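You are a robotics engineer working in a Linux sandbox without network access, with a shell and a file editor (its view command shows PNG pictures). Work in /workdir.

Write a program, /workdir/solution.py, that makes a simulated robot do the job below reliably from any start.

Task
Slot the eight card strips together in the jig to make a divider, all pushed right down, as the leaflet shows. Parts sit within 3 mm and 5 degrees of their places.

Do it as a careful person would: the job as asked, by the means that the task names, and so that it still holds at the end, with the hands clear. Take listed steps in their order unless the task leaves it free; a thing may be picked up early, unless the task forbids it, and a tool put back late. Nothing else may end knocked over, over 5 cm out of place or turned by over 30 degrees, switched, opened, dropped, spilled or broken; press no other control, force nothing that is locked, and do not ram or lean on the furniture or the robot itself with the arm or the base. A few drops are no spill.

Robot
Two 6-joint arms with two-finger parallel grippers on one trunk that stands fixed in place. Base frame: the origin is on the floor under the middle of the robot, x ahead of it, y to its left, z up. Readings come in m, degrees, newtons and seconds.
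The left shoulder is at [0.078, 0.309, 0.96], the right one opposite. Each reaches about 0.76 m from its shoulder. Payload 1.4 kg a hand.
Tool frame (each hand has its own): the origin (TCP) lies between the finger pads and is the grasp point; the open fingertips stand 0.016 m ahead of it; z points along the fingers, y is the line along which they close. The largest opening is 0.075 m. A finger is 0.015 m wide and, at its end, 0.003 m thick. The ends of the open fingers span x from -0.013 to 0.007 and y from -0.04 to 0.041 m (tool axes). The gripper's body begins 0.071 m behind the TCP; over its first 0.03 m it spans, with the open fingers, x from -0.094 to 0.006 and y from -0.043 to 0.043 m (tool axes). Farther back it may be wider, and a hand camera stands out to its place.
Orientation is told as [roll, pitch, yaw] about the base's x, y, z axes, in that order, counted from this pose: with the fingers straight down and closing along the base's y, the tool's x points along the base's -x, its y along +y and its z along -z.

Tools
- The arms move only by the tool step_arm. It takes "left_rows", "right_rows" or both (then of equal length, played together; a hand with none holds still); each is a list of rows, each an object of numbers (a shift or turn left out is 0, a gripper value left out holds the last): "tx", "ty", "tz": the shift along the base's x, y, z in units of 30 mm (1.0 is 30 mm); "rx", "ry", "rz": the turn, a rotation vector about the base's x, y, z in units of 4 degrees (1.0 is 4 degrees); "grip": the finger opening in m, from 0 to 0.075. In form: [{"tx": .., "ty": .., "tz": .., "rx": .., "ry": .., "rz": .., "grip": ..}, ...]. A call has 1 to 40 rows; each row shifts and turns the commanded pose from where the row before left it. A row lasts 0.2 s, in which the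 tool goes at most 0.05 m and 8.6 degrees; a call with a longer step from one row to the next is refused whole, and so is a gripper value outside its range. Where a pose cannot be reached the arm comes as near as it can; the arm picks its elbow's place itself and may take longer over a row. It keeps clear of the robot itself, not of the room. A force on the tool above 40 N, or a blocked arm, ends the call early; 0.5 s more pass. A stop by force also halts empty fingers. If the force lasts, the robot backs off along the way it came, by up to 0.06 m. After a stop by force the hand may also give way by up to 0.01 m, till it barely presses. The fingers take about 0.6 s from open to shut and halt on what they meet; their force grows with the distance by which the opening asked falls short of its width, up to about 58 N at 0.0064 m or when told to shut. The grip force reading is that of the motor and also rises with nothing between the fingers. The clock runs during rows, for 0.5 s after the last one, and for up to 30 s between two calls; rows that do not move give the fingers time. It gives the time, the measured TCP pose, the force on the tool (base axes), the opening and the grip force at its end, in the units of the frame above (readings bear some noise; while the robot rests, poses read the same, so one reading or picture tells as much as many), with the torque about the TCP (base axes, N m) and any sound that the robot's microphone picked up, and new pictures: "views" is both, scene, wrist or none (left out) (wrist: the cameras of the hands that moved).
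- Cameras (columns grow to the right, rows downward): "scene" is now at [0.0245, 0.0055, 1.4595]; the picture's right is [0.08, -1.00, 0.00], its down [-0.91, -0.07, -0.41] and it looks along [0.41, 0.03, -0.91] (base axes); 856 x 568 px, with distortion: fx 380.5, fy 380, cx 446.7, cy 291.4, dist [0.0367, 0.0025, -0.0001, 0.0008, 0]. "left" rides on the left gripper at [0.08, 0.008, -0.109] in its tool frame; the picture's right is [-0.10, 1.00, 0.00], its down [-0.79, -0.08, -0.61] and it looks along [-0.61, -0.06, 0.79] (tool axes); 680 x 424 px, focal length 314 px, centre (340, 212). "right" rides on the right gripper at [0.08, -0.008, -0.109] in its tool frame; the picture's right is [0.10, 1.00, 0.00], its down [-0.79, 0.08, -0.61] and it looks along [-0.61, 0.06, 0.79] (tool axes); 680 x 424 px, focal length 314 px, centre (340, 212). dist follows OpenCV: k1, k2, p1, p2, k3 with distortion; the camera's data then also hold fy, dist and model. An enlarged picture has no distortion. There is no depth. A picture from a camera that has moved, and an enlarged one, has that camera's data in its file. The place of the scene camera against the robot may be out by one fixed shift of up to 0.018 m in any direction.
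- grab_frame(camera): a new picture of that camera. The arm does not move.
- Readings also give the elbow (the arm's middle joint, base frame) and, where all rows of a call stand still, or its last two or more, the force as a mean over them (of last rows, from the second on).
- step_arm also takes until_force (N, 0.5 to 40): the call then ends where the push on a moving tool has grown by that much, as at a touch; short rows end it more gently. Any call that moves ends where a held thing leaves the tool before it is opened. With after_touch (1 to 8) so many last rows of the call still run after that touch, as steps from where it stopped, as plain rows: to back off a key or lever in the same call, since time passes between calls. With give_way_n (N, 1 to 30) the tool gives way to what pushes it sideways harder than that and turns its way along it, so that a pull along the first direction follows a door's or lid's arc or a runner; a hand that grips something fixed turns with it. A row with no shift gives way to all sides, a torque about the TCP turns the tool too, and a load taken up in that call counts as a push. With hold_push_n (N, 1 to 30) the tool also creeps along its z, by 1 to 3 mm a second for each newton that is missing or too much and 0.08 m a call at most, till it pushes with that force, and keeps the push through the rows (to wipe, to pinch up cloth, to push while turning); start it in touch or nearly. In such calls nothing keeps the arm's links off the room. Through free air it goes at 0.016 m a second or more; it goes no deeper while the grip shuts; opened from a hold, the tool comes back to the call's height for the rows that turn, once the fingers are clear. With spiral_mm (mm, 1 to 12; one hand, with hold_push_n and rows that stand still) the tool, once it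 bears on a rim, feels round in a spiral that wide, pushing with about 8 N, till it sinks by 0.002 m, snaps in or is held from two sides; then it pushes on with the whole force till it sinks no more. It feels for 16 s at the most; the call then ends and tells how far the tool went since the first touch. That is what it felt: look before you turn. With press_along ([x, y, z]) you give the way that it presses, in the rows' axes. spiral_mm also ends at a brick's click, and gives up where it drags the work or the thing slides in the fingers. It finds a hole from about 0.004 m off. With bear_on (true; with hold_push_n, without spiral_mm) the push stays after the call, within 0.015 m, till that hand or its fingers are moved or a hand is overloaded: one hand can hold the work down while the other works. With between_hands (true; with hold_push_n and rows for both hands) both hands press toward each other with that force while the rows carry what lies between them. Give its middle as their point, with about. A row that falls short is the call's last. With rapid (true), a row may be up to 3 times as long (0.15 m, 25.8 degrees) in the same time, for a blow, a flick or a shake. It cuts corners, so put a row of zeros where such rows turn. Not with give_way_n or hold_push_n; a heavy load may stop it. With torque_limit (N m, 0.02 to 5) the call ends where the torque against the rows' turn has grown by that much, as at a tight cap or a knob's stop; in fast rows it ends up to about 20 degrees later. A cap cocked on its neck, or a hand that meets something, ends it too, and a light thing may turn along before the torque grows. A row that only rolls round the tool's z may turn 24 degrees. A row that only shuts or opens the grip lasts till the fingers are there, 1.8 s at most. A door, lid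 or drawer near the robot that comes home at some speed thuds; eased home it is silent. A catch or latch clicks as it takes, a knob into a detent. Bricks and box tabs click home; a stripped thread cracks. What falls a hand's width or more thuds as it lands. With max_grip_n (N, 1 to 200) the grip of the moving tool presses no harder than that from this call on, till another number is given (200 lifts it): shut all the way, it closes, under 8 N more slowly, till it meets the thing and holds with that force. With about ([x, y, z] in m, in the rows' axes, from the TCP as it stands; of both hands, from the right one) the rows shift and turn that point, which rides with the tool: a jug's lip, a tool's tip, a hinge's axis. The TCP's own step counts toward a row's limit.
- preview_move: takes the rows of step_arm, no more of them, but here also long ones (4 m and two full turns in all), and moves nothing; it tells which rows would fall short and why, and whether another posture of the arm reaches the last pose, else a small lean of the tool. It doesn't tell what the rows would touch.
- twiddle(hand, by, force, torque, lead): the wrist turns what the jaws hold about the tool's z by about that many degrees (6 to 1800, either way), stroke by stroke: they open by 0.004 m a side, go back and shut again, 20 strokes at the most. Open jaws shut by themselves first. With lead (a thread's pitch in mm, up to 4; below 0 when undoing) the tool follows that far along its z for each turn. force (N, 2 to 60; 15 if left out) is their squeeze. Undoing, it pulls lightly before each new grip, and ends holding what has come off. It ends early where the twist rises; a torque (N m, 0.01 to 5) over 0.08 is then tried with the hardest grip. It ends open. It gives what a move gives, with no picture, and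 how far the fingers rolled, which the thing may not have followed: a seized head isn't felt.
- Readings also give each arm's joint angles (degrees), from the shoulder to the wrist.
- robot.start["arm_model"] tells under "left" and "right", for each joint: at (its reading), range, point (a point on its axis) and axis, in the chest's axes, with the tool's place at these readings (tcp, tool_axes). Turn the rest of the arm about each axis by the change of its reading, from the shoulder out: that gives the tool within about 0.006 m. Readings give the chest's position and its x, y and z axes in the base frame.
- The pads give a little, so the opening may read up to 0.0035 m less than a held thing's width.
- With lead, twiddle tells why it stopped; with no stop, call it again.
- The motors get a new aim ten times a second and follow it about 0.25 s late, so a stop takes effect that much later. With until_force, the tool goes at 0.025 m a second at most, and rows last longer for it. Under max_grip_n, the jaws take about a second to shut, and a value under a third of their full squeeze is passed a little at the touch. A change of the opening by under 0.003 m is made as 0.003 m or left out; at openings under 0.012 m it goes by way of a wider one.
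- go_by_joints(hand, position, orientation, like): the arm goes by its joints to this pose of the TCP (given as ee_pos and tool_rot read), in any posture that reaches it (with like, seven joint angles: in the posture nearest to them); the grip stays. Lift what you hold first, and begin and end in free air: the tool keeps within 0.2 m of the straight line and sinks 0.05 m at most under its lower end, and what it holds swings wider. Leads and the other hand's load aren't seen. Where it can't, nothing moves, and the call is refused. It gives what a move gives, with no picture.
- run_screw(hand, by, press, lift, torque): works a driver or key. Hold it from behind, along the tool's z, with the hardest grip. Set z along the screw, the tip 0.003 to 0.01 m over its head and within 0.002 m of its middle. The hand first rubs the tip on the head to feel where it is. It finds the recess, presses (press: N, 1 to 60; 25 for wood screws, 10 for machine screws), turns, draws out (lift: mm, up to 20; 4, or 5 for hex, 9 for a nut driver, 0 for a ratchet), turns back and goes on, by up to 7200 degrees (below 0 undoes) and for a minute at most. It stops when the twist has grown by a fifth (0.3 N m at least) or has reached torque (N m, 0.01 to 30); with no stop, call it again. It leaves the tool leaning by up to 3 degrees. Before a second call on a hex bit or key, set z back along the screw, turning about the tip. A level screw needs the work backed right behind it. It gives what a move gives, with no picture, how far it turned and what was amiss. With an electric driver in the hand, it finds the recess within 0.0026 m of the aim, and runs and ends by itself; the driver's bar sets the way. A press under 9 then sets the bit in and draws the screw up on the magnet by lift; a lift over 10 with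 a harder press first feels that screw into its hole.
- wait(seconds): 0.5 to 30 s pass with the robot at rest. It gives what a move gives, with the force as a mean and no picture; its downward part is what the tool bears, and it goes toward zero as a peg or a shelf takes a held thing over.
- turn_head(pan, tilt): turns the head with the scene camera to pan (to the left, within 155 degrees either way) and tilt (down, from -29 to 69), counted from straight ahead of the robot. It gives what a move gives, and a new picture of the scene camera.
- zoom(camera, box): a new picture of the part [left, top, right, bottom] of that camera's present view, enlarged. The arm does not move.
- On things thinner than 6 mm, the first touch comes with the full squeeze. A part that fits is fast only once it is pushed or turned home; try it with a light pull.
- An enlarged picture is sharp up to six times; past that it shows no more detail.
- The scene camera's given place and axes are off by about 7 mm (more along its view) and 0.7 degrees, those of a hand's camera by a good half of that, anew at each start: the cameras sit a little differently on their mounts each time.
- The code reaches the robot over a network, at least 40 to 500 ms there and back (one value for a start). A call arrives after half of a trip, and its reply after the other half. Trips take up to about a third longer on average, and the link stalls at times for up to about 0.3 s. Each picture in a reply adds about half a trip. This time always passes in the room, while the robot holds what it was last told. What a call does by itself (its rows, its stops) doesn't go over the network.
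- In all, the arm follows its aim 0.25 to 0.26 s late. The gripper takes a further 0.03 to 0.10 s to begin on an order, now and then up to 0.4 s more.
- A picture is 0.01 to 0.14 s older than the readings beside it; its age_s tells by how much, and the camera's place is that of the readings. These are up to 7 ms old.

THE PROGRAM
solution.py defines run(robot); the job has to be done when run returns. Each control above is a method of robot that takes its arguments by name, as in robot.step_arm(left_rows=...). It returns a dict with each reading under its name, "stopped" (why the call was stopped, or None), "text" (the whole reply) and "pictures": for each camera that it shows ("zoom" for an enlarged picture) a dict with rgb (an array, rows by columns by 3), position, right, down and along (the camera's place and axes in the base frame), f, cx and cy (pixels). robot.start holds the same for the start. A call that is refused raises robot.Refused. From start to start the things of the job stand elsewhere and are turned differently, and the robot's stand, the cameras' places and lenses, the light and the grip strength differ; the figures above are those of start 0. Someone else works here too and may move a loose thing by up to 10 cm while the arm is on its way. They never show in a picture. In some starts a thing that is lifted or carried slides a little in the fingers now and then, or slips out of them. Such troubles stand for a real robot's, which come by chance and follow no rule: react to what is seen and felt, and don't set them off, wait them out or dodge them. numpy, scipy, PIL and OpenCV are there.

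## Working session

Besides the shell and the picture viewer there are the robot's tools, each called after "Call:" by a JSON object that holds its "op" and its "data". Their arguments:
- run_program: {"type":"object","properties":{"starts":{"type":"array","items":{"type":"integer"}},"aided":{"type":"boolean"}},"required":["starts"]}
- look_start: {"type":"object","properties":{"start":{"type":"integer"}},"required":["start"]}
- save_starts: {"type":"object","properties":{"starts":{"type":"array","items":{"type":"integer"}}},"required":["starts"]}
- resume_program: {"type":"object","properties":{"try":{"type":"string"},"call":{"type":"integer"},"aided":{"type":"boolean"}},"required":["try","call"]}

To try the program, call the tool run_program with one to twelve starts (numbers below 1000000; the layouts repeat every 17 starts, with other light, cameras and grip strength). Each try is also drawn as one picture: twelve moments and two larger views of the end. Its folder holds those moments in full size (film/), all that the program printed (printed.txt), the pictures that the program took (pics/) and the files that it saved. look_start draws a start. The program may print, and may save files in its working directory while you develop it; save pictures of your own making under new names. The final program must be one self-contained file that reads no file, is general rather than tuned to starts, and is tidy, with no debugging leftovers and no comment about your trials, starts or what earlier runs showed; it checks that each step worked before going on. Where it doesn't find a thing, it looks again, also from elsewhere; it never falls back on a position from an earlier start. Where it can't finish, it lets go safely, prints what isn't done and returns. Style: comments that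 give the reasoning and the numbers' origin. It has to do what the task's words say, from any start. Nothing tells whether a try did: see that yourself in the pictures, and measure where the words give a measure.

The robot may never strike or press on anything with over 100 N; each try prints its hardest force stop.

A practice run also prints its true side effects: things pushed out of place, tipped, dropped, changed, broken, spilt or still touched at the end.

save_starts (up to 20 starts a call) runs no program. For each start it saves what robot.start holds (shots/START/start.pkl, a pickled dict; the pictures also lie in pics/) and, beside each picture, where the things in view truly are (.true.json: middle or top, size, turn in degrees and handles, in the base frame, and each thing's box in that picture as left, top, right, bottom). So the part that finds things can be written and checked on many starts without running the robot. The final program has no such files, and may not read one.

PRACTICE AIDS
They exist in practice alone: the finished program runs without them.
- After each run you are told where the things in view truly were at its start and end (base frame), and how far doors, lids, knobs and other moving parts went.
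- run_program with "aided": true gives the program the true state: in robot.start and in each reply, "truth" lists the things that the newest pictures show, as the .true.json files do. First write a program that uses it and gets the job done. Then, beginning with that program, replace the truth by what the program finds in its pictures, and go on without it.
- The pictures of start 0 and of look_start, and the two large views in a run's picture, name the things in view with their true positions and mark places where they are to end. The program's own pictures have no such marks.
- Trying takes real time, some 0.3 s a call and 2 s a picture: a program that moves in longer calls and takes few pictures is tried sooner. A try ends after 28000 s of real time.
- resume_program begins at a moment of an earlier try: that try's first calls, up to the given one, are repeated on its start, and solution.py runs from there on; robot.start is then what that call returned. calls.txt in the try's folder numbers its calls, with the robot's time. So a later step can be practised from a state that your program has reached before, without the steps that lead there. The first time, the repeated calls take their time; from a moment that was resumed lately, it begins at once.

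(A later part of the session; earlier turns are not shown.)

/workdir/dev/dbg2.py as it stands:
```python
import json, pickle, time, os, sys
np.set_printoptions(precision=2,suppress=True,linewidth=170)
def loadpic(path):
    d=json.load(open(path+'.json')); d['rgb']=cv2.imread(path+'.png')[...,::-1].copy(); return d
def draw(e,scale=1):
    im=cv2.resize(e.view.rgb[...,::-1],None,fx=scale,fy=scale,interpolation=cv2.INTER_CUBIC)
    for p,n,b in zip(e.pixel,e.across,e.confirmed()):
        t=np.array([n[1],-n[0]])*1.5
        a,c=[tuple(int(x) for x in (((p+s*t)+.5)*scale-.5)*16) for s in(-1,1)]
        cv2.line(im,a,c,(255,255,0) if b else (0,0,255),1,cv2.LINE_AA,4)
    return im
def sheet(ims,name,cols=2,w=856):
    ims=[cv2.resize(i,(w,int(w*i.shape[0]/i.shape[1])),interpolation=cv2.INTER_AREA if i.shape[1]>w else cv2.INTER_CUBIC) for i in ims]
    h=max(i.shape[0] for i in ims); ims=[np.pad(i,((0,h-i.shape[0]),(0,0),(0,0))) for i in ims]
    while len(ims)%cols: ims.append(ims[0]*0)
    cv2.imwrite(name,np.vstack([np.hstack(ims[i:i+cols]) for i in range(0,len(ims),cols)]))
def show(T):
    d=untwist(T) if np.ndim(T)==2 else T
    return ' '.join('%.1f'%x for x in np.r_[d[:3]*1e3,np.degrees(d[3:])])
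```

```bash
cd /workdir && sed -n 1,290p src/p5_job.py
```

```text
# ---------------------------------------------------------------------------------------------------
# Choosing grips
# ---------------------------------------------------------------------------------------------------

ENDS = np.array([np.eye(4), level(0, 0, 0, 180)])   # strips and stands look the same turned end for end
OPEN = 0.04         # the fingers fit between a rack's strips, 44 mm apart, and round a rail of the jig


def grip_pose(lean, offset):
    """The tool in a strip's frame: 8 mm under its upper edge, so that 20 mm of the pads hold it, and leaning
    along the strip towards the camera's side. Upright fingers stand 8 mm off the middle between two slots."""
    return pose(turn(Y, -lean) @ DOWN, np.array([-offset - 8 * (1 - lean / 35), 0, HEIGHT - 8]) * MM)


# Leaning lengthens the reach; past 45 degrees the camera would come down on the strips. A grip between the
# outer slots lengthens it too, but pushes the strip in lopsidedly.
GRIPS = np.array([grip_pose(lean, offset) for lean, offset in product(range(0, 46, 5), (0, 55))])
GRIP_COSTS = np.array([(lean / 25) ** 2 + offset / 25 for lean, offset in product(range(0, 46, 5), (0, 55))])


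def strain(arm, tools, rise):
    """How awkward tool poses (..., 4, 4) are, there and lifted by rise (mm): infinite at a joint's end."""
    margin = np.minimum(arm.margin(tools), arm.margin(shift(z=rise * MM) @ tools))
    roll = np.nan_to_num(arm.joints(tools)[..., 5])
    return np.where(margin < 1.5, np.inf, (np.maximum(10 - margin, 0) / 4) ** 2 + 0.3 * (roll / 90) ** 2)


def grip_strains(arm, places, rise):
    """For strips at places (..., 4, 4): the strain from either end with each grip (..., 2, grips)."""
    return strain(arm, places[..., None, None, :, :] @ ENDS[:, None] @ GRIPS, rise)


def transfer_costs(arm, sources, seat, jig_poses):
    """The cost (..., source, end, grip) of bringing a strip from each source to a seat, for jig poses (..., 4, 4)."""
    taking = grip_strains(arm, np.array([s.world() for s in sources]), 35)
    putting = grip_strains(arm, jig_poses @ seat.T, seat.rim + 10).min(-2)
    return taking + putting[..., None, None, :] + GRIP_COSTS


def cheapest(costs):
    index = np.unravel_index(costs.argmin(), costs.shape)
    return (costs[index], *index)


# The jig may be drawn by these (x, y, yaw) from where it stood. It is to end within 5 cm and 30 degrees.
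JIG_MOVES = np.array([(r * np.cos(a), r * np.sin(a), yaw) for r in (0.018, 0.036, 0.056, 0.076) for a in np.radians(range(0, 360, 20))
                      for yaw in (-46, -38, -30, -22, -11, 0, 11, 22, 30, 38, 46)])


def out_of_place(moves):
    return (np.linalg.norm(moves[..., :2], axis=-1) > 0.044) | (abs(moves[..., 2]) > 26)


def overlap(A, B):
    """Whether two convex outlines on the table overlap."""
    return cv2.intersectConvexConvex(A[:, :2].astype(np.float32), B[:, :2].astype(np.float32))[0] > 0


# ---------------------------------------------------------------------------------------------------
# Keeping track of where things are
# ---------------------------------------------------------------------------------------------------

# How far off things may be: standard deviations in their own axes (mm, degrees).
STAND_DOUBT = (4, 4, 0, 0, 0, 1.5)
# A seated strip may lean by 3 degrees in its slots; in a rack it is free to shift along itself, too.
SEATED_DOUBTS = dict(jig=(0.6, 0.4, 0.2, 1.2, 0.05, 0.15), rack=(2, 0.4, 0.2, 1.5, 0.05, 0.3))
HELD_DOUBT, SLID_DOUBT = (0.7, 0.4, 0.7, 0.6, 0.5, 0.4), (8, 0.4, 8, 0.6, 8, 0.4)
# The tool's, with the pixels to search: after a short move, at another stand, and when it was never seen.
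TOOL_DOUBTS = [((1.5, 1.5, 1.5, 0.4, 0.4, 0.4), 20), ((6, 6, 6, 1.5, 1.5, 1.5), 50), ((14, 14, 14, 3, 3, 3), 90)]


class Table:
    """The jig and the racks, with their strips, in the frame of the head's camera once that is set level."""

    def __init__(self, robot):
        self.robot, self.stands = robot, {}
        self.head = self.overview = self.front = None

    def zoom(self, stand):
        """The head's enlarged view of a stand and of what may hang over it."""
        pixels = self.overview.project(carry(stand.T, stand.corners(0.012, (0.0, 0.12))))
        lo, hi = np.maximum(pixels.min(0), 0), np.minimum(pixels.max(0), self.overview.size)
        if (hi - lo).min() < 40:
            raise Trouble(f'the {stand.name} stand is out of view')
        return View(self.robot.zoom(camera='scene', box=[int(v) for v in (*lo, *hi)])['pictures']['zoom'], self.head)

    def survey(self):
        """Finds the stands and which seats hold strips. The arms must be parked."""
        if self.head is None:
            picture = self.robot.turn_head(pan=0, tilt=58)['pictures']['scene']
            self.head, level_head = Frame(camera_pose(picture)), True
        else:
            picture, level_head = self.robot.grab_frame(camera='scene')['pictures']['scene'], False
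        self.overview = View(picture, self.head)
        maps = colour_maps(self.overview)
        sights = [self.find(name, maps, level_head) for name in ('jig', 'blue', 'grey')]
        if level_head:
            self.set_level(sights)
        self.front = front_edge(maps, self.stands['jig'].T)
        for sight in sights:
            self.census(sight.bodies[0], sight.view)
        note('survey', [Edges(Sight(s.view, s.bodies[0].bodies(), ())) for s in sights], self)

    def find(self, name, maps, tilted):
        """Finds a stand where it was or where the colours suggest it; returns its enlarged sight."""
        stand = self.stands.get(name)
        places = [level(x, y, TABLE, yaw + quarter) for x, y, yaw in likely_places(maps, name, 2) for quarter in (0, 90)]
        if stand:
            # Of the two ways round that look alike, the one nearer to how it stood keeps its seats' order.
            places = [stand.T] + [T @ ENDS[int(T[:2, 0] @ stand.T[:2, 0] < 0)] for T in places]
        else:
            stand = Stand(name, np.eye(4))
            for seat in stand.seats if name != 'jig' else ():
                seat.fill()
        others = [s for s in self.stands.values() if s is not stand]
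        results, last = [], stand.T
        for rank, place in enumerate(places):
            stand.T = place
            edges = fit([Sight(self.overview, stand.bodies(), ())], {stand: (15, 15, 10 * tilted, 0.3 * tilted, 0.3 * tilted, 6)}, (20, 8, 4))
            results.append((tally(edges, *stand.bodies())[0] * outline_share(edges[0], stand) - 0.03 * rank, stand.T))
        for _, stand.T in sorted(results, key=lambda result: -result[0])[:3]:
            sight = Sight(self.zoom(stand), stand.bodies(), ())
            edges = fit([sight], {stand: (3, 3, 8 * tilted, 0.7 * tilted, 0.7 * tilted, 1)}, (20, 8, 4))
            note('find', name, [round(r[0], 2) for r in results], tally(edges, stand), outline_share(edges[0], stand))
            if tally(edges, stand)[0] > 0.45 and outline_share(edges[0], stand) > 0.5:
                self.stands[name] = stand
                return sight
        stand.T = last
        raise Trouble(f'the {name} stand was not found')

    def set_level(self, sights):
        """The stands' fitted feet span the table's plane; the head's camera is put right by that."""
        feet = np.vstack([carry(s.T, s.corners()) for s in self.stands.values()])
        middle = feet.mean(0)
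        normal = np.linalg.svd(feet - middle)[2][2]
        righting = shift(*middle[:2], TABLE) @ twist(np.r_[0, 0, 0, np.cross(normal * np.sign(normal[2]), Z)]) @ shift(*-middle)
        self.head.T = righting @ self.head.T
        for stand in self.stands.values():
            stand.T = on_table(righting @ stand.T)
        fit(sights, {self.head: (3, 3, 3, 0.3, 0.3, 0.3), **{s: (3, 3, 0, 0, 0, 0.5) for s in self.stands.values()}}, (12, 8, 4), 0)

    def census(self, stand, view):
        """Tries a strip in each seat in turn, and keeps those that the picture confirms. A doubtful seat
        stays as it was."""
        shares = []
        for seat in stand.seats:
            needed = 0.4 if seat.strip else 0.6
            seat.fill()
            edges = fit([Sight(view, stand.bodies(), ())], {seat.strip: seated_doubt(stand)}, (10, 6, 4), 0)
            shares.append('%.2f' % tally(edges, seat.strip)[0])
            if tally(edges, seat.strip)[0] < needed:
                seat.strip = None
        note('census', stand.name, shares)

    def look(self, arm, stand, far=False):
        """Finds a stand in the head's view, the tool against it in the hand's view, and the strips in both."""
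        picture = self.robot.grab_frame(camera=arm.name)['pictures'][arm.name]
        hand, head = View(picture, arm.camera), self.zoom(stand)
        note('before', self, arm, stand, far)
        before = (arm.tool.T, stand.T, arm.held.T if arm.held else None)
        held, seated = [arm.held] if arm.held else [], stand.bodies()[1:]
        bodies, others = stand.bodies() + arm.fingers + held, [s for s in self.stands.values() if s is not stand]
        sights = [Sight(hand, bodies, [arm.palm] + others), Sight(head, bodies, arm.outline() + others)]
        if not arm.sightings:
            fit([only(sights[0], arm.fingers)], {arm.camera: (3, 3, 3, 0.4, 0.4, 0.4)}, (24, 8, 4))
        free = {stand: STAND_DOUBT, arm.tool: None, **dict.fromkeys(seated, seated_doubt(stand)), **dict.fromkeys(held, HELD_DOUBT)}
        if len(arm.sightings) < 4:
            free[arm.camera] = (1, 1, 1, 0.2, 0.2, 0.2)
        known = poses_of(free)
        expected = {**known, **{strip: strip.rest for strip in seated + held}}

        edges = fit([only(sights[1], stand.bodies())], {stand: STAND_DOUBT}, (30, 8))
        if outline_share(edges[0], stand) < 0.35:
            note('lost', edges, stand)
            restore(known)
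            raise Trouble(f'the {stand.name} stand is not where it was')

        # A wider search for the tool has to win by a margin, since rows of slots also match a slot off.
        start, results = poses_of(free), []
        for rank, (free[arm.tool], reach) in enumerate(TOOL_DOUBTS):
            restore(start)
            fit([only(sights[0], stand.bodies())], {arm.tool: free[arm.tool]}, (reach, 12, 4))
            edges = fit(sights, free, (10, 6, 4), 0, expected)
            results.append((support(edges) - 5 * rank, edges, poses_of(free), free[arm.tool]))
            _, edges, best, free[arm.tool] = max(results, key=lambda result: result[0])
            share = tally(edges[:1], *stand.bodies())[0]
            if share > 0.7 and rank >= (far if arm.sightings else 2):
                break
        note('tool', [(r[0], tally(r[1][:1], *stand.bodies())[0]) for r in results])
        restore(best)
        if share < 0.5:
            note('lost', edges, stand)
            restore(known)
            raise Trouble(f'the {arm.name} hand does not see the {stand.name} stand')

        # Only the strip's face tells whether it has slid, and that takes some hundred points on its edges.
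        if tally(edges[1:], *held)[1] > 110:
            # Its long edges settle the height and the slant first, then its slots and ends the rest.
            for doubt in (SLID_DOUBT, (12, 0, 0.5, 0, 0.5, 0)):
                fit([only(sight, held) for sight in sights], {arm.held: doubt}, (70, 10, 4))
            slid = fit(sights, {**free, arm.held: SLID_DOUBT}, (6, 4), 0, expected)
            note('slid', support(slid) > support(edges) + 15, support(slid) - support(edges), show(inv(arm.held.rest) @ arm.held.T), tally(slid[1:], *held))
            if support(slid) > support(edges) + 15:
                arm.held.rest, edges = arm.held.T, slid
            else:
                restore(best)
                if tally(edges[1:], *held)[1] > int(os.environ.get('RE', 160)):
                    arm.held.rest = arm.held.T
        share, count = tally(edges[1:], *held)
        arm.checked = count > 110 and share > 0.7
        note('look', edges, arm, stand, before)
        arm.record_sighting()
        return edges


def seated_doubt(stand):
    return SEATED_DOUBTS['jig' if stand.name == 'jig' else 'rack']


def poses_of(frames):
    return {frame: frame.T for frame in frames}


def restore(poses):
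    for frame, T in poses.items():
        frame.T = T


def only(sight, bodies):
    """The sight with just these bodies looked for; its others still hide them."""
    return Sight(sight.view, bodies, list(sight.blockers) + [b for b in sight.bodies if b not in bodies])


def on_table(T):
    return level(*T[:2, 3], TABLE, yaw_of(T))


# ---------------------------------------------------------------------------------------------------
# The job
# ---------------------------------------------------------------------------------------------------

class Job:
    def __init__(self, robot):
        self.table = Table(robot)
        self.arms = [Arm(robot, 'left'), Arm(robot, 'right')]
        self.drawn = np.zeros(3)    # how far the robot itself has moved the jig: x, y, yaw

    @property
    def jig(self):
        return self.table.stands['jig']

    def rack(self, kind):
        return self.table.stands['blue' if kind == LOWER else 'grey']

    def arm(self, kind):
        """Each rack is emptied by the arm on its side."""
        other = UPPER if kind == LOWER else LOWER
        return self.arms[int(self.rack(kind).T[1, 3] < self.rack(other).T[1, 3])]

    def empty_seats(self, kind):
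        """The jig's empty seats of a kind, in a row from the end that is farther from the shoulder."""
        seats = [seat for seat in self.jig.seats if seat.kind == kind]
        far = [np.linalg.norm((seat.world()[:3, 3] - self.arm(kind).chain.point[0])[:2]) for seat in seats]
        turned = far[0] < far[-1] if bool(seats[0].strip) == bool(seats[-1].strip) else bool(seats[-1].strip)
        return [seat for seat in (seats[::-1] if turned else seats) if not seat.strip]

    def make_room(self, arm):
        for other in self.arms:
            if other is not arm:
                other.park()

    def get_bearings(self, arm, stand):
        """A look at a stand from well above, which tells the arm's errors there."""
        self.make_room(arm)
        out = (stand.T[:3, 3] - arm.chain.point[0]) * [1, 1, 0]
        yaw = np.degrees(np.arctan2(out[1], out[0]))
        arm.travel(arm.within_reach(level(*stand.T[:2, 3] - 0.04 * unit(out)[:2], TABLE + 0.1, yaw) @ grip_pose(15, 0)), OPEN)
        self.table.look(arm, stand, far=True)

    # --- Taking hold and letting go

    def grasp(self, arm, stand, handle, grip, width):
        """Shuts the fingers on a strip or a rail of a stand; handle is its frame, grip the tool's pose in that."""
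        def goal(rise):
            return shift(z=rise) @ handle.world() @ grip

        def look(far=False):
            note('handle', handle)
```

```bash
cd /workdir && sed -n 290,544p src/p5_job.py
```

```text
            note('handle', handle)
            edges = self.table.look(arm, stand, far)
            if handle.shape and tally(edges, handle)[0] < 0.4:
                raise Trouble(f'a strip is not where it was in the {stand.name} stand')
        self.make_room(arm)
        arm.travel(arm.within_reach(goal(CLEAR - arm.lowest(goal(0)))), OPEN)
        look(far=True)
        arm.line(goal(0.012), 0.012)
        for _ in range(3):
            arm.settle(goal(0), 2 * MM)
            look()
            if np.linalg.norm(difference(arm.tool.T, goal(0))[:3]) < 2.5 * MM:
                break
        arm.grip(0.0)
        note('gripped', arm)
        # The pads give, so the opening reads a millimetre or two less than what is held.
        if not max(width - 4 * MM, 0.4 * MM) < arm.opening < width + 2 * MM:
            raise Trouble(f'the {arm.name} fingers shut to {arm.opening / MM:.1f} mm on something {width / MM:.1f} mm thick')

    def let_go(self, arm):
        """Takes the load off, so that the arm doesn't spring, then opens the fingers and rises clear."""
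        if np.linalg.norm(difference(arm.chain.fk(arm.aim), arm.read)[:3]) > 4 * MM:
            arm.creep(arm.tool.T, 6 * MM)
        arm.held = None
        arm.grip(min(arm.opening + 0.02, 0.045))
        arm.line(arm.within_reach(shift(z=0.035) @ arm.tool.T), 0.012)

    def take(self, arm, seat, end, grip):
        """Grips the strip in a seat from that end, and takes it over into the hand's frame."""
        strip = seat.strip
        self.grasp(arm, seat.stand, strip, end @ grip, 2.3 * MM)
        # The pads draw the strip into their middle plane; in that plane it stays where it stood.
        d = untwist(inv(strip.world() @ end @ grip) @ arm.tool.T) * [1, 0, 1, 0, 1, 0]
        seat.strip, arm.held = None, Strip(strip.kind, inv(grip @ twist(d)), arm.tool)

    def pick(self, arm, seat, end, grip):
        self.take(arm, seat, end, grip)
        arm.creep(shift(z=(seat.rim + 10) * MM) @ arm.tool.T, 4 * MM)
        if arm.opening < 0.4 * MM:
            raise Trouble(f'the {arm.name} hand has lost its strip')

    # --- Putting a strip in

    def insert(self, arm, seat):
        """Puts the held strip into a seat and lets go, or raises Trouble with the strip still held."""
        def goal(rise):
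            return shift(z=rise * MM) @ seat.world() @ ENDS[end] @ inv(arm.held.T)
        self.make_room(arm)
        for attempt in range(4):
            cost, end = cheapest(strain(arm, seat.world() @ ENDS @ inv(arm.held.T), seat.rim + 7))
            if cost == np.inf:
                raise Trouble(f'the {arm.name} arm cannot reach the seat with this grip')
            if attempt:
                self.show_strip(arm, seat.stand)
            arm.travel(arm.within_reach(goal((CLEAR - seat.world()[2, 3]) / MM)))
            self.table.look(arm, seat.stand, far=True)
            self.line_up(arm, seat, goal)
            if self.lower(arm, seat, goal):
                break
            arm.creep(goal(seat.rim + 10), 4 * MM)
        else:
            raise Trouble(f'a strip does not go down in the {seat.stand.name} stand')
        seat.fill()
        self.let_go(arm)
        edges = self.table.look(arm, seat.stand)
        note('miss', seat.miss(seat.strip))
        if tally(edges, seat.strip)[0] < 0.4:
            raise Trouble(f'the strip is not in its seat in the {seat.stand.name} stand')

    def show_strip(self, arm, stand):
        """Holds the strip over a stand with its face towards the head, to see how it sits in the fingers."""
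        x, y = (stand.T - self.table.head.T)[:2, 3]
        for aslant in (0, 25, -25):
            place = level(*stand.T[:2, 3] - 0.03 * unit((x, y)), CLEAR + 0.015, np.degrees(np.arctan2(y, x)) + 90 + aslant)
            tools = np.array([arm.within_reach(place @ end @ inv(arm.held.T)) for end in ENDS])
            cost, end = cheapest(strain(arm, tools, 0) + np.linalg.norm(tools[:, :3, 3] - place[:3, 3], axis=1) / 0.03)
            if cost < np.inf:
                arm.travel(tools[end])
                self.table.look(arm, stand, far=True)
                note('shown', aslant, arm.checked)
                if arm.checked:
                    return

    def line_up(self, arm, seat, goal):
        """Holds the strip 7 mm over its slots, till a look confirms that it is well within their mouths."""
        for _ in range(3):
            arm.settle(goal(seat.rim + 7))
            self.table.look(arm, seat.stand)
            miss = seat.miss(arm.held)
            note('miss', miss)
            if abs(miss[:, :2]).max() < 2.5 * MM and np.ptp(miss[:, 2]) < 4 * MM:
                break
        if abs(miss[:, :2]).max() > 1.5 * MM:
            arm.settle(goal(seat.rim + 7))

    def lower(self, arm, seat, goal):
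        """Lowers the strip past each gate and pushes it home; tells whether it has gone right down. The soft
        arm trails by up to 8 mm in free air, and turns each further centimetre into 3 N on a strip that is caught."""
        def height():
            return seat.miss(arm.held)[:, 2].max() / MM
        for gate in seat.gates:
            for beyond in (16, 26):
                arm.creep(goal(gate - beyond))
                note('down', gate - beyond, seat.miss(arm.held), arm)
                if height() < gate - 7:
                    break
            else:
                return False
        for beyond in (10, 25):
            arm.creep(goal(-beyond), 4 * MM)
            note('down', -beyond, seat.miss(arm.held), arm)
            self.table.look(arm, seat.stand)
            note('miss', seat.miss(arm.held))
            if height() < 4:
                return True
        return False

    # --- Drawing the jig within reach

    def worst_cost(self, kind, jig_poses):
        """The cost of the hardest of the seats of a kind that are still empty, for jig poses (..., 4, 4)."""
        sources = self.rack(kind).filled()
        costs = [transfer_costs(self.arm(kind), sources, seat, jig_poses).min((-1, -2, -3)) for seat in self.empty_seats(kind) if sources]
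        return np.max(costs + [np.zeros(jig_poses.shape[:-2])], axis=0)

    def handles(self):
        """What the jig can be held by, and how thick that is: its rails, or the topmost strips in it."""
        seats = self.jig.filled()
        if seats:
            return [seat.strip for seat in seats if seat.kind == seats[-1].kind], 2.3 * MM
        return [Frame(level(side * 98.2 * MM, 0, (48 - HEIGHT) * MM, 90), self.jig) for side in (-1, 1)], 23.5 * MM

    def jig_pose(self, move):
        return level(*self.jig.T[:2, 3] + move[:2], TABLE, yaw_of(self.jig.T) + move[2])

    def free_moves(self):
        """The moves (x, y, yaw) of the jig on which it stays on the table, keeps clear of the racks and comes
        no nearer to the leaflet behind it than it has stood."""
        def outline(move):
            return carry(self.jig_pose(move), self.jig.corners(0.004))
        racks = [carry(rack.T, rack.corners(0.004)) for rack in map(self.rack, (LOWER, UPPER))]
        xs = np.r_[outline(np.zeros(3))[:, 0], outline(-self.drawn)[:, 0]]
        front, back = min(self.table.front - 0.02, xs.min()), xs.max() + 0.003

        def is_free(corners):
            return front <= corners[:, 0].min() and corners[:, 0].max() < back and not any(overlap(corners, r) for r in racks)
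        return np.array([np.zeros(3)] + [m for m in JIG_MOVES - self.drawn if all(is_free(outline(m * part)) for part in (1, 0.6, 0.3))])

    def bring_within_reach(self, kind):
        """Draws the jig nearer or round, if that makes the hardest seats easier by more than it costs."""
        def costs(poses):
            return self.worst_cost(kind, poses) + (np.minimum(self.worst_cost(UPPER, poses), 8) if kind == LOWER else 0)
        if costs(self.jig.T) < 2.5:
            return
        moves = self.free_moves()
        poses = np.array([self.jig_pose(move) for move in moves])
        total = costs(poses) + 2 * moves.any(1) + np.linalg.norm(moves / (0.1, 0.1, 60), axis=1) + 2 * out_of_place(moves + self.drawn)
        note('reach', kind, total[0], total.min(), moves[total.argmin()])
        for best in np.argsort(total):
            if best == 0 or total[best] == np.inf or self.draw_jig(poses[best]):
                return

    def return_jig(self):
        """Slides the jig back towards its place, if it had to be drawn far."""
        if out_of_place(self.drawn):
            moves = self.free_moves()
            moves = moves[~out_of_place(1.1 * (moves + self.drawn))]
            note('reach', 'back', 0, 0, self.drawn)
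            if not any(self.draw_jig(self.jig_pose(m)) for m in sorted(moves, key=lambda m: np.linalg.norm(m / (0.1, 0.1, 60)))):
                raise Trouble('the jig cannot be slid back to its place')

    def draw_jig(self, target):
        """Slides the jig to a pose with a free hand; tells whether one can reach."""
        handles, width = self.handles()
        places = np.array([[T @ handle.T for handle in handles] for T in (self.jig.T, target)])
        arms = [arm for arm in self.arms if not arm.held]
        cost, a, h, end, grip = cheapest(np.array([grip_strains(arm, places, 35).max(0) for arm in arms]) + GRIP_COSTS)
        if cost == np.inf:
            return False
        arm, move = arms[a], target @ inv(self.jig.T)
        self.grasp(arm, self.jig, handles[h], ENDS[end] @ GRIPS[grip], width)
        start, hold = self.jig.T, inv(arm.tool.T) @ self.jig.T
        goal = move @ arm.tool.T
        try:
            arm.creep(goal, 3 * MM)
            note('drawn', difference(arm.tool.T, goal), arm)
            # The soft arm trails by what it takes to slide the jig, about a centimetre.
            lag = np.clip(difference(arm.tool.T, goal) * [1, 1, 0, 0, 0, 1], *np.outer((-1, 1), (0.015, 0.015, 1, 1, 1, 0.08)))
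            arm.creep(moved(goal, lag), 3 * MM)
            note('drawn', difference(arm.tool.T, goal), arm)
        finally:
            self.jig.T = on_table(arm.tool.T @ hold)
            self.drawn += np.r_[(self.jig.T - start)[:2, 3], wrap(yaw_of(self.jig.T) - yaw_of(start))]
        self.let_go(arm)
        self.table.look(arm, self.jig)
        return True

    # --- The whole

    def fill(self, kind):
        arm = self.arm(kind)
        while self.empty_seats(kind):
            if not arm.held:
                sources = self.rack(kind).filled()
                if not sources:
                    raise Trouble(f'no {kind} strip is left in the rack')
                self.bring_within_reach(kind)
                cost, source, end, grip = cheapest(transfer_costs(arm, sources, self.empty_seats(kind)[0], self.jig.T))
                note('plan', kind, round(cost, 1), source, end, 'lean', grip // 2 * 5, 'offset', grip % 2)
                if cost == np.inf:
                    raise Trouble(f'the {arm.name} arm cannot reach both the rack and the seat')
                self.pick(arm, sources[source], ENDS[end], GRIPS[grip])
                if os.environ.get('SHOW', '1') == '1':
                    self.show_strip(arm, self.jig)
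            self.insert(arm, self.empty_seats(kind)[0])

    def back_off(self):
        """After a trouble: frees the hands of all but a strip that is still held, and lifts them clear."""
        for arm in self.arms:
            if arm.held and arm.opening < 0.4 * MM:
                arm.held = None
            rise = CLEAR - arm.lowest(arm.tool.T)
            if rise > 0.01:
                if arm.held:
                    arm.creep(arm.within_reach(shift(z=rise) @ arm.tool.T), 4 * MM)
                else:
                    self.let_go(arm)

    def survey(self):
        for arm in self.arms:
            arm.park()
        self.table.survey()

    def run(self):
        for _ in range(6):
            try:
                self.back_off()
                self.survey()
                for kind in (UPPER, LOWER):
                    if len(self.arm(kind).sightings) < 2:
                        self.get_bearings(self.arm(kind), self.jig)
                        self.get_bearings(self.arm(kind), self.rack(kind))
                for kind in (LOWER, UPPER):
                    self.fill(kind)
                self.return_jig()
                self.survey()
                note('final', [seat.miss(seat.strip)[:, 2] * 1e3 for seat in self.jig.filled()])
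                return
            except Trouble as trouble:
                print(trouble)
                note('TROUBLE', trouble)


def run(robot):
    Job(robot).run()
```

```bash
cd /workdir && cat dev/hook.py dev/lib.py dev/replay.py dev/t_mock.py dev/t_seq.py; ls runs shots | head -100
```

```text
# ---- development hooks
exec(open('/workdir/dev/dbg2.py').read())
os.makedirs('fits',exist_ok=True)
LOG=open('log.txt','w',buffering=1); T0=time.time(); NLOOK=[0]; CALLS=[0,0.]; TRUTH=[None]; STATES=[]; SEEN={}
def say(*a): print('[%d %.0f]'%tuple(CALLS),*a,file=LOG)
def mm(a): return str(np.round(np.array(a)*1e3,1).tolist()).replace(' ','')
def true_strips():
    t=TRUTH[0] or []; jig=[x for x in t if x['name']=='divider jig']
    if not jig: return ''
    J=level(*jig[0]['centre'][:2],TABLE+PLATE*MM+HEIGHT*MM/2,jig[0]['yaw']); out=[]
    for x in t:
        if x['name']=='divider strip':
            p=carry(inv(J),x['centre'])*1e3
            seated=abs(p[2])<1.6 and abs(wrap(2*x['tilt']))<3
            if abs(p[:2]).max()<125 and not seated: out.append('(%.0f %.0f %.0f y%.0f t%.0f)'%(*p,wrap(2*(x['yaw']-jig[0]['yaw']))/2,x['tilt']))
    return ' T '+''.join(out)
def held_error(arm,stand):
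    t=TRUTH[0] or []; name={'jig':'divider jig'}.get(stand.name,stand.name+' strip rack'); S=[x for x in t if x['name']==name]
    if not S or not arm.held: return ''
    W=arm.held.world(); c=carry(W,(0,0,HEIGHT*MM/2))+np.r_[S[0]['centre'][:2]-stand.T[:2,3],0]
    x=min((x for x in t if x['name']=='divider strip'),key=lambda x:np.linalg.norm(x['centre']-c),default=None)
    if not x: return ''
    d=W[:3,:3].T@(x['centre']-c)*1e3; dt=abs(wrap(2*x['tilt']))/2-np.degrees(np.arccos(min(W[2,2],1)))
    return ' %s(%.0f %.0f %.0f t%.0f)'%('ERR' if abs(d).max()>3.5 or abs(dt)>2.5 else 'e',*d,dt)
def note(what,*a):
    if what=='survey':
        edges,tb=a
        say('survey',' '.join('%s %s %.1f %.2f;'%(n,mm(s.T[:2,3]),yaw_of(s.T),tally(edges,*s.bodies())[0]) for n,s in tb.stands.items()))
        sheet([draw(e) for e in edges],'fits/survey%d.jpg'%CALLS[0],3,640)
    elif what=='before':
        tb,arm,stand,loose,far=a; NLOOK[0]+=1
        STATES.append(dict(n=NLOOK[0],call=CALLS[0],arm=arm.name,q=arm.q,errors=arm.errors,opening=arm.opening,camera=arm.camera.T,head=tb.head.T,stand=stand.name,far=far,nsight=len(arm.sightings),
            held=arm.held and (arm.held.kind,arm.held.T),loose=[i for i,s in enumerate(stand.seats) if s.strip in loose],truth=TRUTH[0],
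            stands={n:(s.T,[t.strip and t.strip.T for t in s.seats]) for n,s in tb.stands.items()}))
    elif what=='look':
        edges,arm,stand,(Tt,Ts,Th),loose=a
        t=lambda *b:'/'.join('%.2f(%d)'%tally([e],*b) for e in edges)
        say('look',NLOOK[0],arm.name[0],stand.name,t(*stand.bodies()),'o%.2f'%outline_share(edges[1],stand),'dtool',show(difference(Tt,arm.tool.T)),'| ds',mm((stand.T-Ts)[:2,3]),'%.1f'%(yaw_of(stand.T)-yaw_of(Ts)),
            *(('| held',t(arm.held),show(inv(Th)@arm.held.T),held_error(arm,stand)) if arm.held else ()),*(('| loose',t(*loose)) if loose else ()),true_strips() if stand.name=='jig' else '')
        STATES[-1].update(tool1=arm.tool.T,stand1=stand.T,held1=arm.held and arm.held.T,camera1=arm.camera.T)
        sheet([draw(e) for e in edges],'fits/%03d.jpg'%NLOOK[0],2,856)
    elif what=='lost':
        edges,stand=a; say('LOST',NLOOK[0],'%.2f(%d)'%tally(edges,*stand.bodies()),'o%.2f'%outline_share(edges[0],stand))
        sheet([draw(e) for e in edges],'fits/lost%03d.jpg'%NLOOK[0],1,856)
    elif what=='slid?':
        if a[1]>=a[0]+6: say('SLID' if a[3]>30 else '  lean','%.0f %.0f'%a[:2],show(a[2]))
    elif what=='tool':
        if len(a[0])>2 or (len(a[0])>1 and a[0][1][0]>a[0][0][0]): say('  tool',' '.join('%.0f/%.2f'%r for r in a[0]))
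    elif what=='settle': say('  settle',a[1]+1,show(a[0]))
    elif what=='gripped': say(what,a[0].opening,a[0].force,'err',a[0].errors[:6],mm(a[0].errors[6:]))
    elif what=='drawn': say(what,show(a[0]),a[1].force,a[1].opening)
    elif what=='miss': say('  miss',mm(a[0]))
    elif what=='down': say('  down %.0f'%a[0],mm(a[1]),a[2].force)
    else: say(what,*a)
class Spy:
    def __init__(s,r): s.r=r; s.start=r.start; s.Refused=r.Refused
    def __getattr__(s,n):
        def f(**k):
            out=getattr(s.r,n)(**k); CALLS[0]+=1; CALLS[1]=out.get('time',CALLS[1]) or CALLS[1]
            if out.get('truth'):
                TRUTH[0]=out['truth']
                for x in TRUTH[0]:
                    if x['name']!='divider strip':
                        p=np.r_[np.array(x['centre'][:2])*1e3,x['yaw']]; o=SEEN.setdefault(x['name'],p)
                        if np.hypot(*(p-o)[:2])>4 or abs(wrap(2*(p-o)[2]))>5: say('MOVED',x['name'],p-o); SEEN[x['name']]=p
            if out.get('stopped') or 'out of reach' in out['text'] or 'sound' in out['text'] or 'hear' in out['text']: say('!!',n,[l for l in out['text'].split('\n') if not l.startswith(('left_','right_','chest','head','time','right joints','left joints'))])
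            return out
        return f
_run=run
def run(robot):
    try: _run(Spy(robot))
    finally:
        print('real %.0f s, cpu %.0f, calls %d, robot time %.0f'%(time.time()-T0,time.process_time(),*CALLS))
        pickle.dump((dict(arm_model=robot.start['arm_model']),STATES),open('states.pkl','wb'))
import os
def note(*a): pass
for _p in ('p1_geometry','p2_shapes','p3_vision','p4_arm','p5_job'):
    exec(compile(open('/workdir/src/%s.py'%_p).read(),'/workdir/src/%s.py'%_p,'exec'))
exec(open('/workdir/dev/dbg2.py').read())
exec(open('/workdir/dev/lib.py').read())
import glob
ST0=pickle.load(open('/workdir/shots/8/start.pkl','rb'))
import functools
@functools.lru_cache(None)
def picmap(run):
    calls=[int(l.split()[0]) for l in open(run+'/calls.txt') if l.split()[-1] in('zoom','grab_frame','turn_head')]
    files=sorted((f[:-4] for f in glob.glob(run+'/pics/*.png')),key=lambda f:int(os.path.basename(f).split('_')[0]))[3:]
    assert len(files)==len(calls),(len(files),len(calls))
    return dict(zip(calls,files))
class Fake:
    def __init__(s,run,st): s.run,s.st,s.start=run,st,ST0
    def grab_frame(s,camera): return {'pictures':{camera:loadpic(picmap(s.run)[s.st['call']-1])}}
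def recall(run,st):
    r=Fake(run,st); tb=Table(r); tb.head=Frame(st['head'])
    for n,(T,strips) in st['stands'].items():
        s=tb.stands[n]=Stand(n,T)
        for seat,t in zip(s.seats,strips):
            if t is not None: seat.fill(); seat.strip.T=t
    arm=Arm(r,st['arm']); arm.q=st['q']; arm.errors=st['errors']; arm.camera.T=st['camera']; arm.opening=st['opening']; arm.tool.T=arm.true_pose(arm.q)
    for side,f in zip((-1,1),arm.fingers): f.T=shift(y=side*max(arm.opening,2*MM)/2)
    arm.sightings=[None]*st['nsight']; arm.record_sighting=lambda:None
    if st['held']: arm.held=Strip(*st['held'],arm.tool)
    stand=tb.stands[st['stand']]; head=View(loadpic(picmap(run)[st['call']]),tb.head); tb.zoom=lambda s:head
    return tb,arm,stand,[stand.seats[i].strip for i in st['loose']],st['far']
def states(run): return pickle.load(open(run+'/states.pkl','rb'))[1]
def final(tb,arm,stand,st):
    arm.tool.T,stand.T,arm.camera.T=st['tool1'],st['stand1'],st['camera1']
    if arm.held: arm.held.T=st['held1']
exec(open('dev/lib.py').read())
L=json.load(open('dev/layouts.json'))
class Mock:
    def __init__(s,k):
        s.start=pickle.load(open(f'shots/{k}/start.pkl','rb')); s.state={x:y for x,y in s.start.items() if x!='pictures'}; s.t=0; s.low=[]; s.job=None; s.minm=99
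    def step_arm(s,**k):
        (key,rows),=k.items(); n=key[:-5]; st=s.state; arm=s.job.arms[n=='right']
        T=pose(Rotation.from_euler('xyz',st[n+'_tool_rot'],degrees=True).as_matrix()@DOWN,st[n+'_ee_pos'])
        assert len(rows)<=40
        for r in rows:
            d=np.array([r.get(x,0) for x in('tx','ty','tz','rx','ry','rz')])*np.r_[[.03]*3,[np.radians(4)]*3]
            assert np.linalg.norm(d[:3])<=.05 and np.linalg.norm(d[3:])<=np.radians(8.6)
            T=moved(T,d); s.t+=.2
            q=arm.chain.ik(T); s.minm=min(s.minm,np.nan_to_num(np.minimum(q-arm.chain.lo+[0,0,20,0,0,0],arm.chain.hi-q).min(),nan=-99))
            if 'grip' in r: st[n+'_grip_width']=r['grip'] or (0.0011 if s.width<.01 else .022)
        st[n+'_ee_pos']=T[:3,3]; st[n+'_tool_rot']=Rotation.from_matrix(T[:3,:3]@DOWN.T).as_euler('xyz',degrees=True); s.t+=.8
        return dict(st,stopped=None)
tally=lambda *a:(1,1)
def survey(self):
    if self.stands: return
    self.head=Frame(shift(.03,0,1.46))
    self.front=[.28,.22,.18,.225,.225,.25,.245,.32,.285,.235,.3,.225,.305,.175,.305,.23,.315][k]+.01
    for n,(x,y,a,_) in LAY.items():
        st=self.stands[n]=Stand(n,level(x,y,TABLE,a))
        if n!='jig':
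            for t in st.seats: t.fill()
def look(self,arm,stand,loose=(),far=False): arm.record_sighting(); arm.checked=True; self.robot.t+=.7; self.robot.looks+=1
Table.survey=survey; Table.look=look
_g=Job.grasp
def g(self,arm,stand,handle,grip,width): self.table.robot.width=width; _g(self,arm,stand,handle,grip,width)
Job.grasp=g
def note(w,*a):
    if w=='plan': OUT.append('%s%d%s(%.1f)'%(a[0][0],a[5],'+'*a[7],a[1]))
    if w=='reach' and a[3].any(): OUT.append('MOVE[%.1f>%.1f %.0f %.0f %.0f]'%(a[1],a[2],*a[3]*[1e3,1e3,1]))
    if w=='shown' and a[0]: OUT.append('s%d'%a[0])
    if w=='TROUBLE': OUT.append('TROUBLE')
rng=np.random.default_rng(int(sys.argv[2]) if len(sys.argv)>2 else 0)
for k in range(17):
    LAY={n:list(v) for n,v in L[str(k)].items()}; OUT=[]
    for n in LAY:
        LAY[n][0]+=rng.normal()*float(sys.argv[1]); LAY[n][1]+=rng.normal()*float(sys.argv[1])
    m=Mock(k); m.looks=0; m.job=Job(m); t=time.process_time(); m.job.run()
    print(k,' '.join(OUT),'| t%.0f looks %d minmargin %.1f cpu %.1f'%(m.t,m.looks,m.minm,time.process_time()-t))
# sequential replay of a run's looks with the present code; errors of the held strip against the truth
exec(open('dev/replay.py').read())
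for f in os.environ.get('PATCH','').split(): exec(open(f).read())
VERB=int(os.environ.get('V',0)); rng=np.random.default_rng(1); SLIDE=float(os.environ.get('SLIDE',0))
def note(w,*a):
    if w=='slid': NOTES.append(a)
    if VERB>1 and w in('slid','tool'): print('   ',w,*a)
def held_error(truth,arm,stand):
    t=truth or []; name={'jig':'divider jig'}.get(stand.name,stand.name+' strip rack'); S=[x for x in t if x['name']==name]
    if not S or not arm.held: return None
    W=arm.held.world(); c=carry(W,(0,0,HEIGHT*MM/2))+np.r_[S[0]['centre'][:2]-stand.T[:2,3],0]
    x=min((x for x in t if x['name']=='divider strip'),key=lambda x:np.linalg.norm(x['centre']-c),default=None)
    if not x: return None
    d=W[:3,:3].T@(x['centre']-c)*1e3; dt=abs(wrap(2*x['tilt']))/2-np.degrees(np.arccos(min(W[2,2],1)))
    return np.r_[d,dt] if abs(d).max()<25 else None
ALL=[]
for run in sys.argv[1:]:
    SS=states(run); tb,_,_,_,_=recall(run,SS[0]); arms={}; prev={}; E=[]; fails=0; last={}; NOTES=[]; t0=time.process_time()
    for st in SS:
        r=tb.robot=Fake(run,st)
        if st['arm'] not in arms: arms[st['arm']]=Arm(r,st['arm']); arms[st['arm']].camera.T=st['camera']
        arm=arms[st['arm']]; fresh=False
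        if st['held'] and not arm.held:
            sd,i,T=last[arm.name]; seat=tb.stands[sd].seats[i]; G=min((e@g for e in ENDS for g in GRIPS),key=lambda G:np.linalg.norm(untwist(inv(seat.strip.world()@G)@T)*[10,10,10,1,1,1]))
            d=untwist(inv(seat.strip.world()@G)@T)*[1,0,1,0,1,0]; g=G if G[1,1]>0 else ENDS[1]@G
            arm.held=Strip(seat.kind,inv(g@twist(d)),arm.tool); fresh=True
            if SLIDE:
                arm.held.T=arm.held.T@shift(z=.048)@twist(np.array([rng.normal()*.004,0,rng.normal()*.004,0,np.radians(rng.normal()*4),0])*SLIDE)@shift(z=-.048); arm.held.rest=arm.held.T
        if not st['held']: arm.held=None
        for n,(T,strips) in st['stands'].items():
            s=tb.stands[n]
            if n in prev and abs(prev[n]-T).max()>1e-3: s.T=T
            prev[n]=T
            for seat,t in zip(s.seats,strips):
                if t is None: seat.strip=None
                elif not seat.strip: seat.fill()
        if 'stand1' in st: prev[st['stand']]=st['stand1']
        arm.q,arm.opening=st['q'],st['opening']
        if st['far']: arm.calibrate(arm.q)
        arm.tool.T=arm.true_pose(arm.q)
        for side,f in zip((-1,1),arm.fingers): f.T=shift(y=side*max(arm.opening,2*MM)/2)
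        stand=tb.stands[st['stand']]; head=View(loadpic(picmap(run)[st['call']]),tb.head); tb.zoom=lambda s:head; T0=arm.tool.T; NOTES.clear()
        try: edges=tb.look(arm,stand,far=st['far'])
        except Trouble as x: fails+=1; print('  ',run,st['n'],x); continue
        if st['loose']: last[arm.name]=(stand.name,st['loose'][0],arm.tool.T)
        e=held_error(st['truth'],arm,stand); slid=any(a[0] for a in NOTES)
        if e is not None: E.append(np.r_[e,slid,fresh])
        if VERB: print(st['n'],arm.name[0],stand.name,'far'*st['far'],'dtool',show(difference(T0,arm.tool.T)),'|',*(('held',show(inv(arm.held.rest)@arm.held.T),'e',e,NOTES) if arm.held else ()))
    E=np.array(E).reshape(-1,6); ALL.append(E)
    if len(E): print(run,len(E),'mean',E[:,:4].mean(0),'rms',np.sqrt((E[:,:4]**2).mean(0)),'max',abs(E[:,:4]).max(0),'slid',E[:,4].sum(),'fails',fails,'cpu/look %.2f'%((time.process_time()-t0)/len(SS)))
E=np.vstack(ALL); print('ALL rms',np.sqrt((E[:,:4]**2).mean(0)),'95%',np.percentile(abs(E[:,:4]),95,axis=0),'slid',E[:,4].sum(),'of',E[:,5].sum())
runs:
001_start0
003_start0
004_start1
005_start2
006_start19
006_start2
007_start19
007_start2
008_start2
009_start2
010_start2
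010_start5
011_start5
012_start0
012_start13
012_start14
012_start3
013_start12
013_start2
013_start4
013_start5
013_start8
014_start0
014_start13
014_start2
014_start3
015_start18
015_start21
015_start22
015_start23
015_start24
015_start25
015_start26
015_start27
015_start28
015_start29
015_start32
015_start33

shots:
0
1
10
11
12
13
14
15
16
2
3
4
5
6
7
8
9
```

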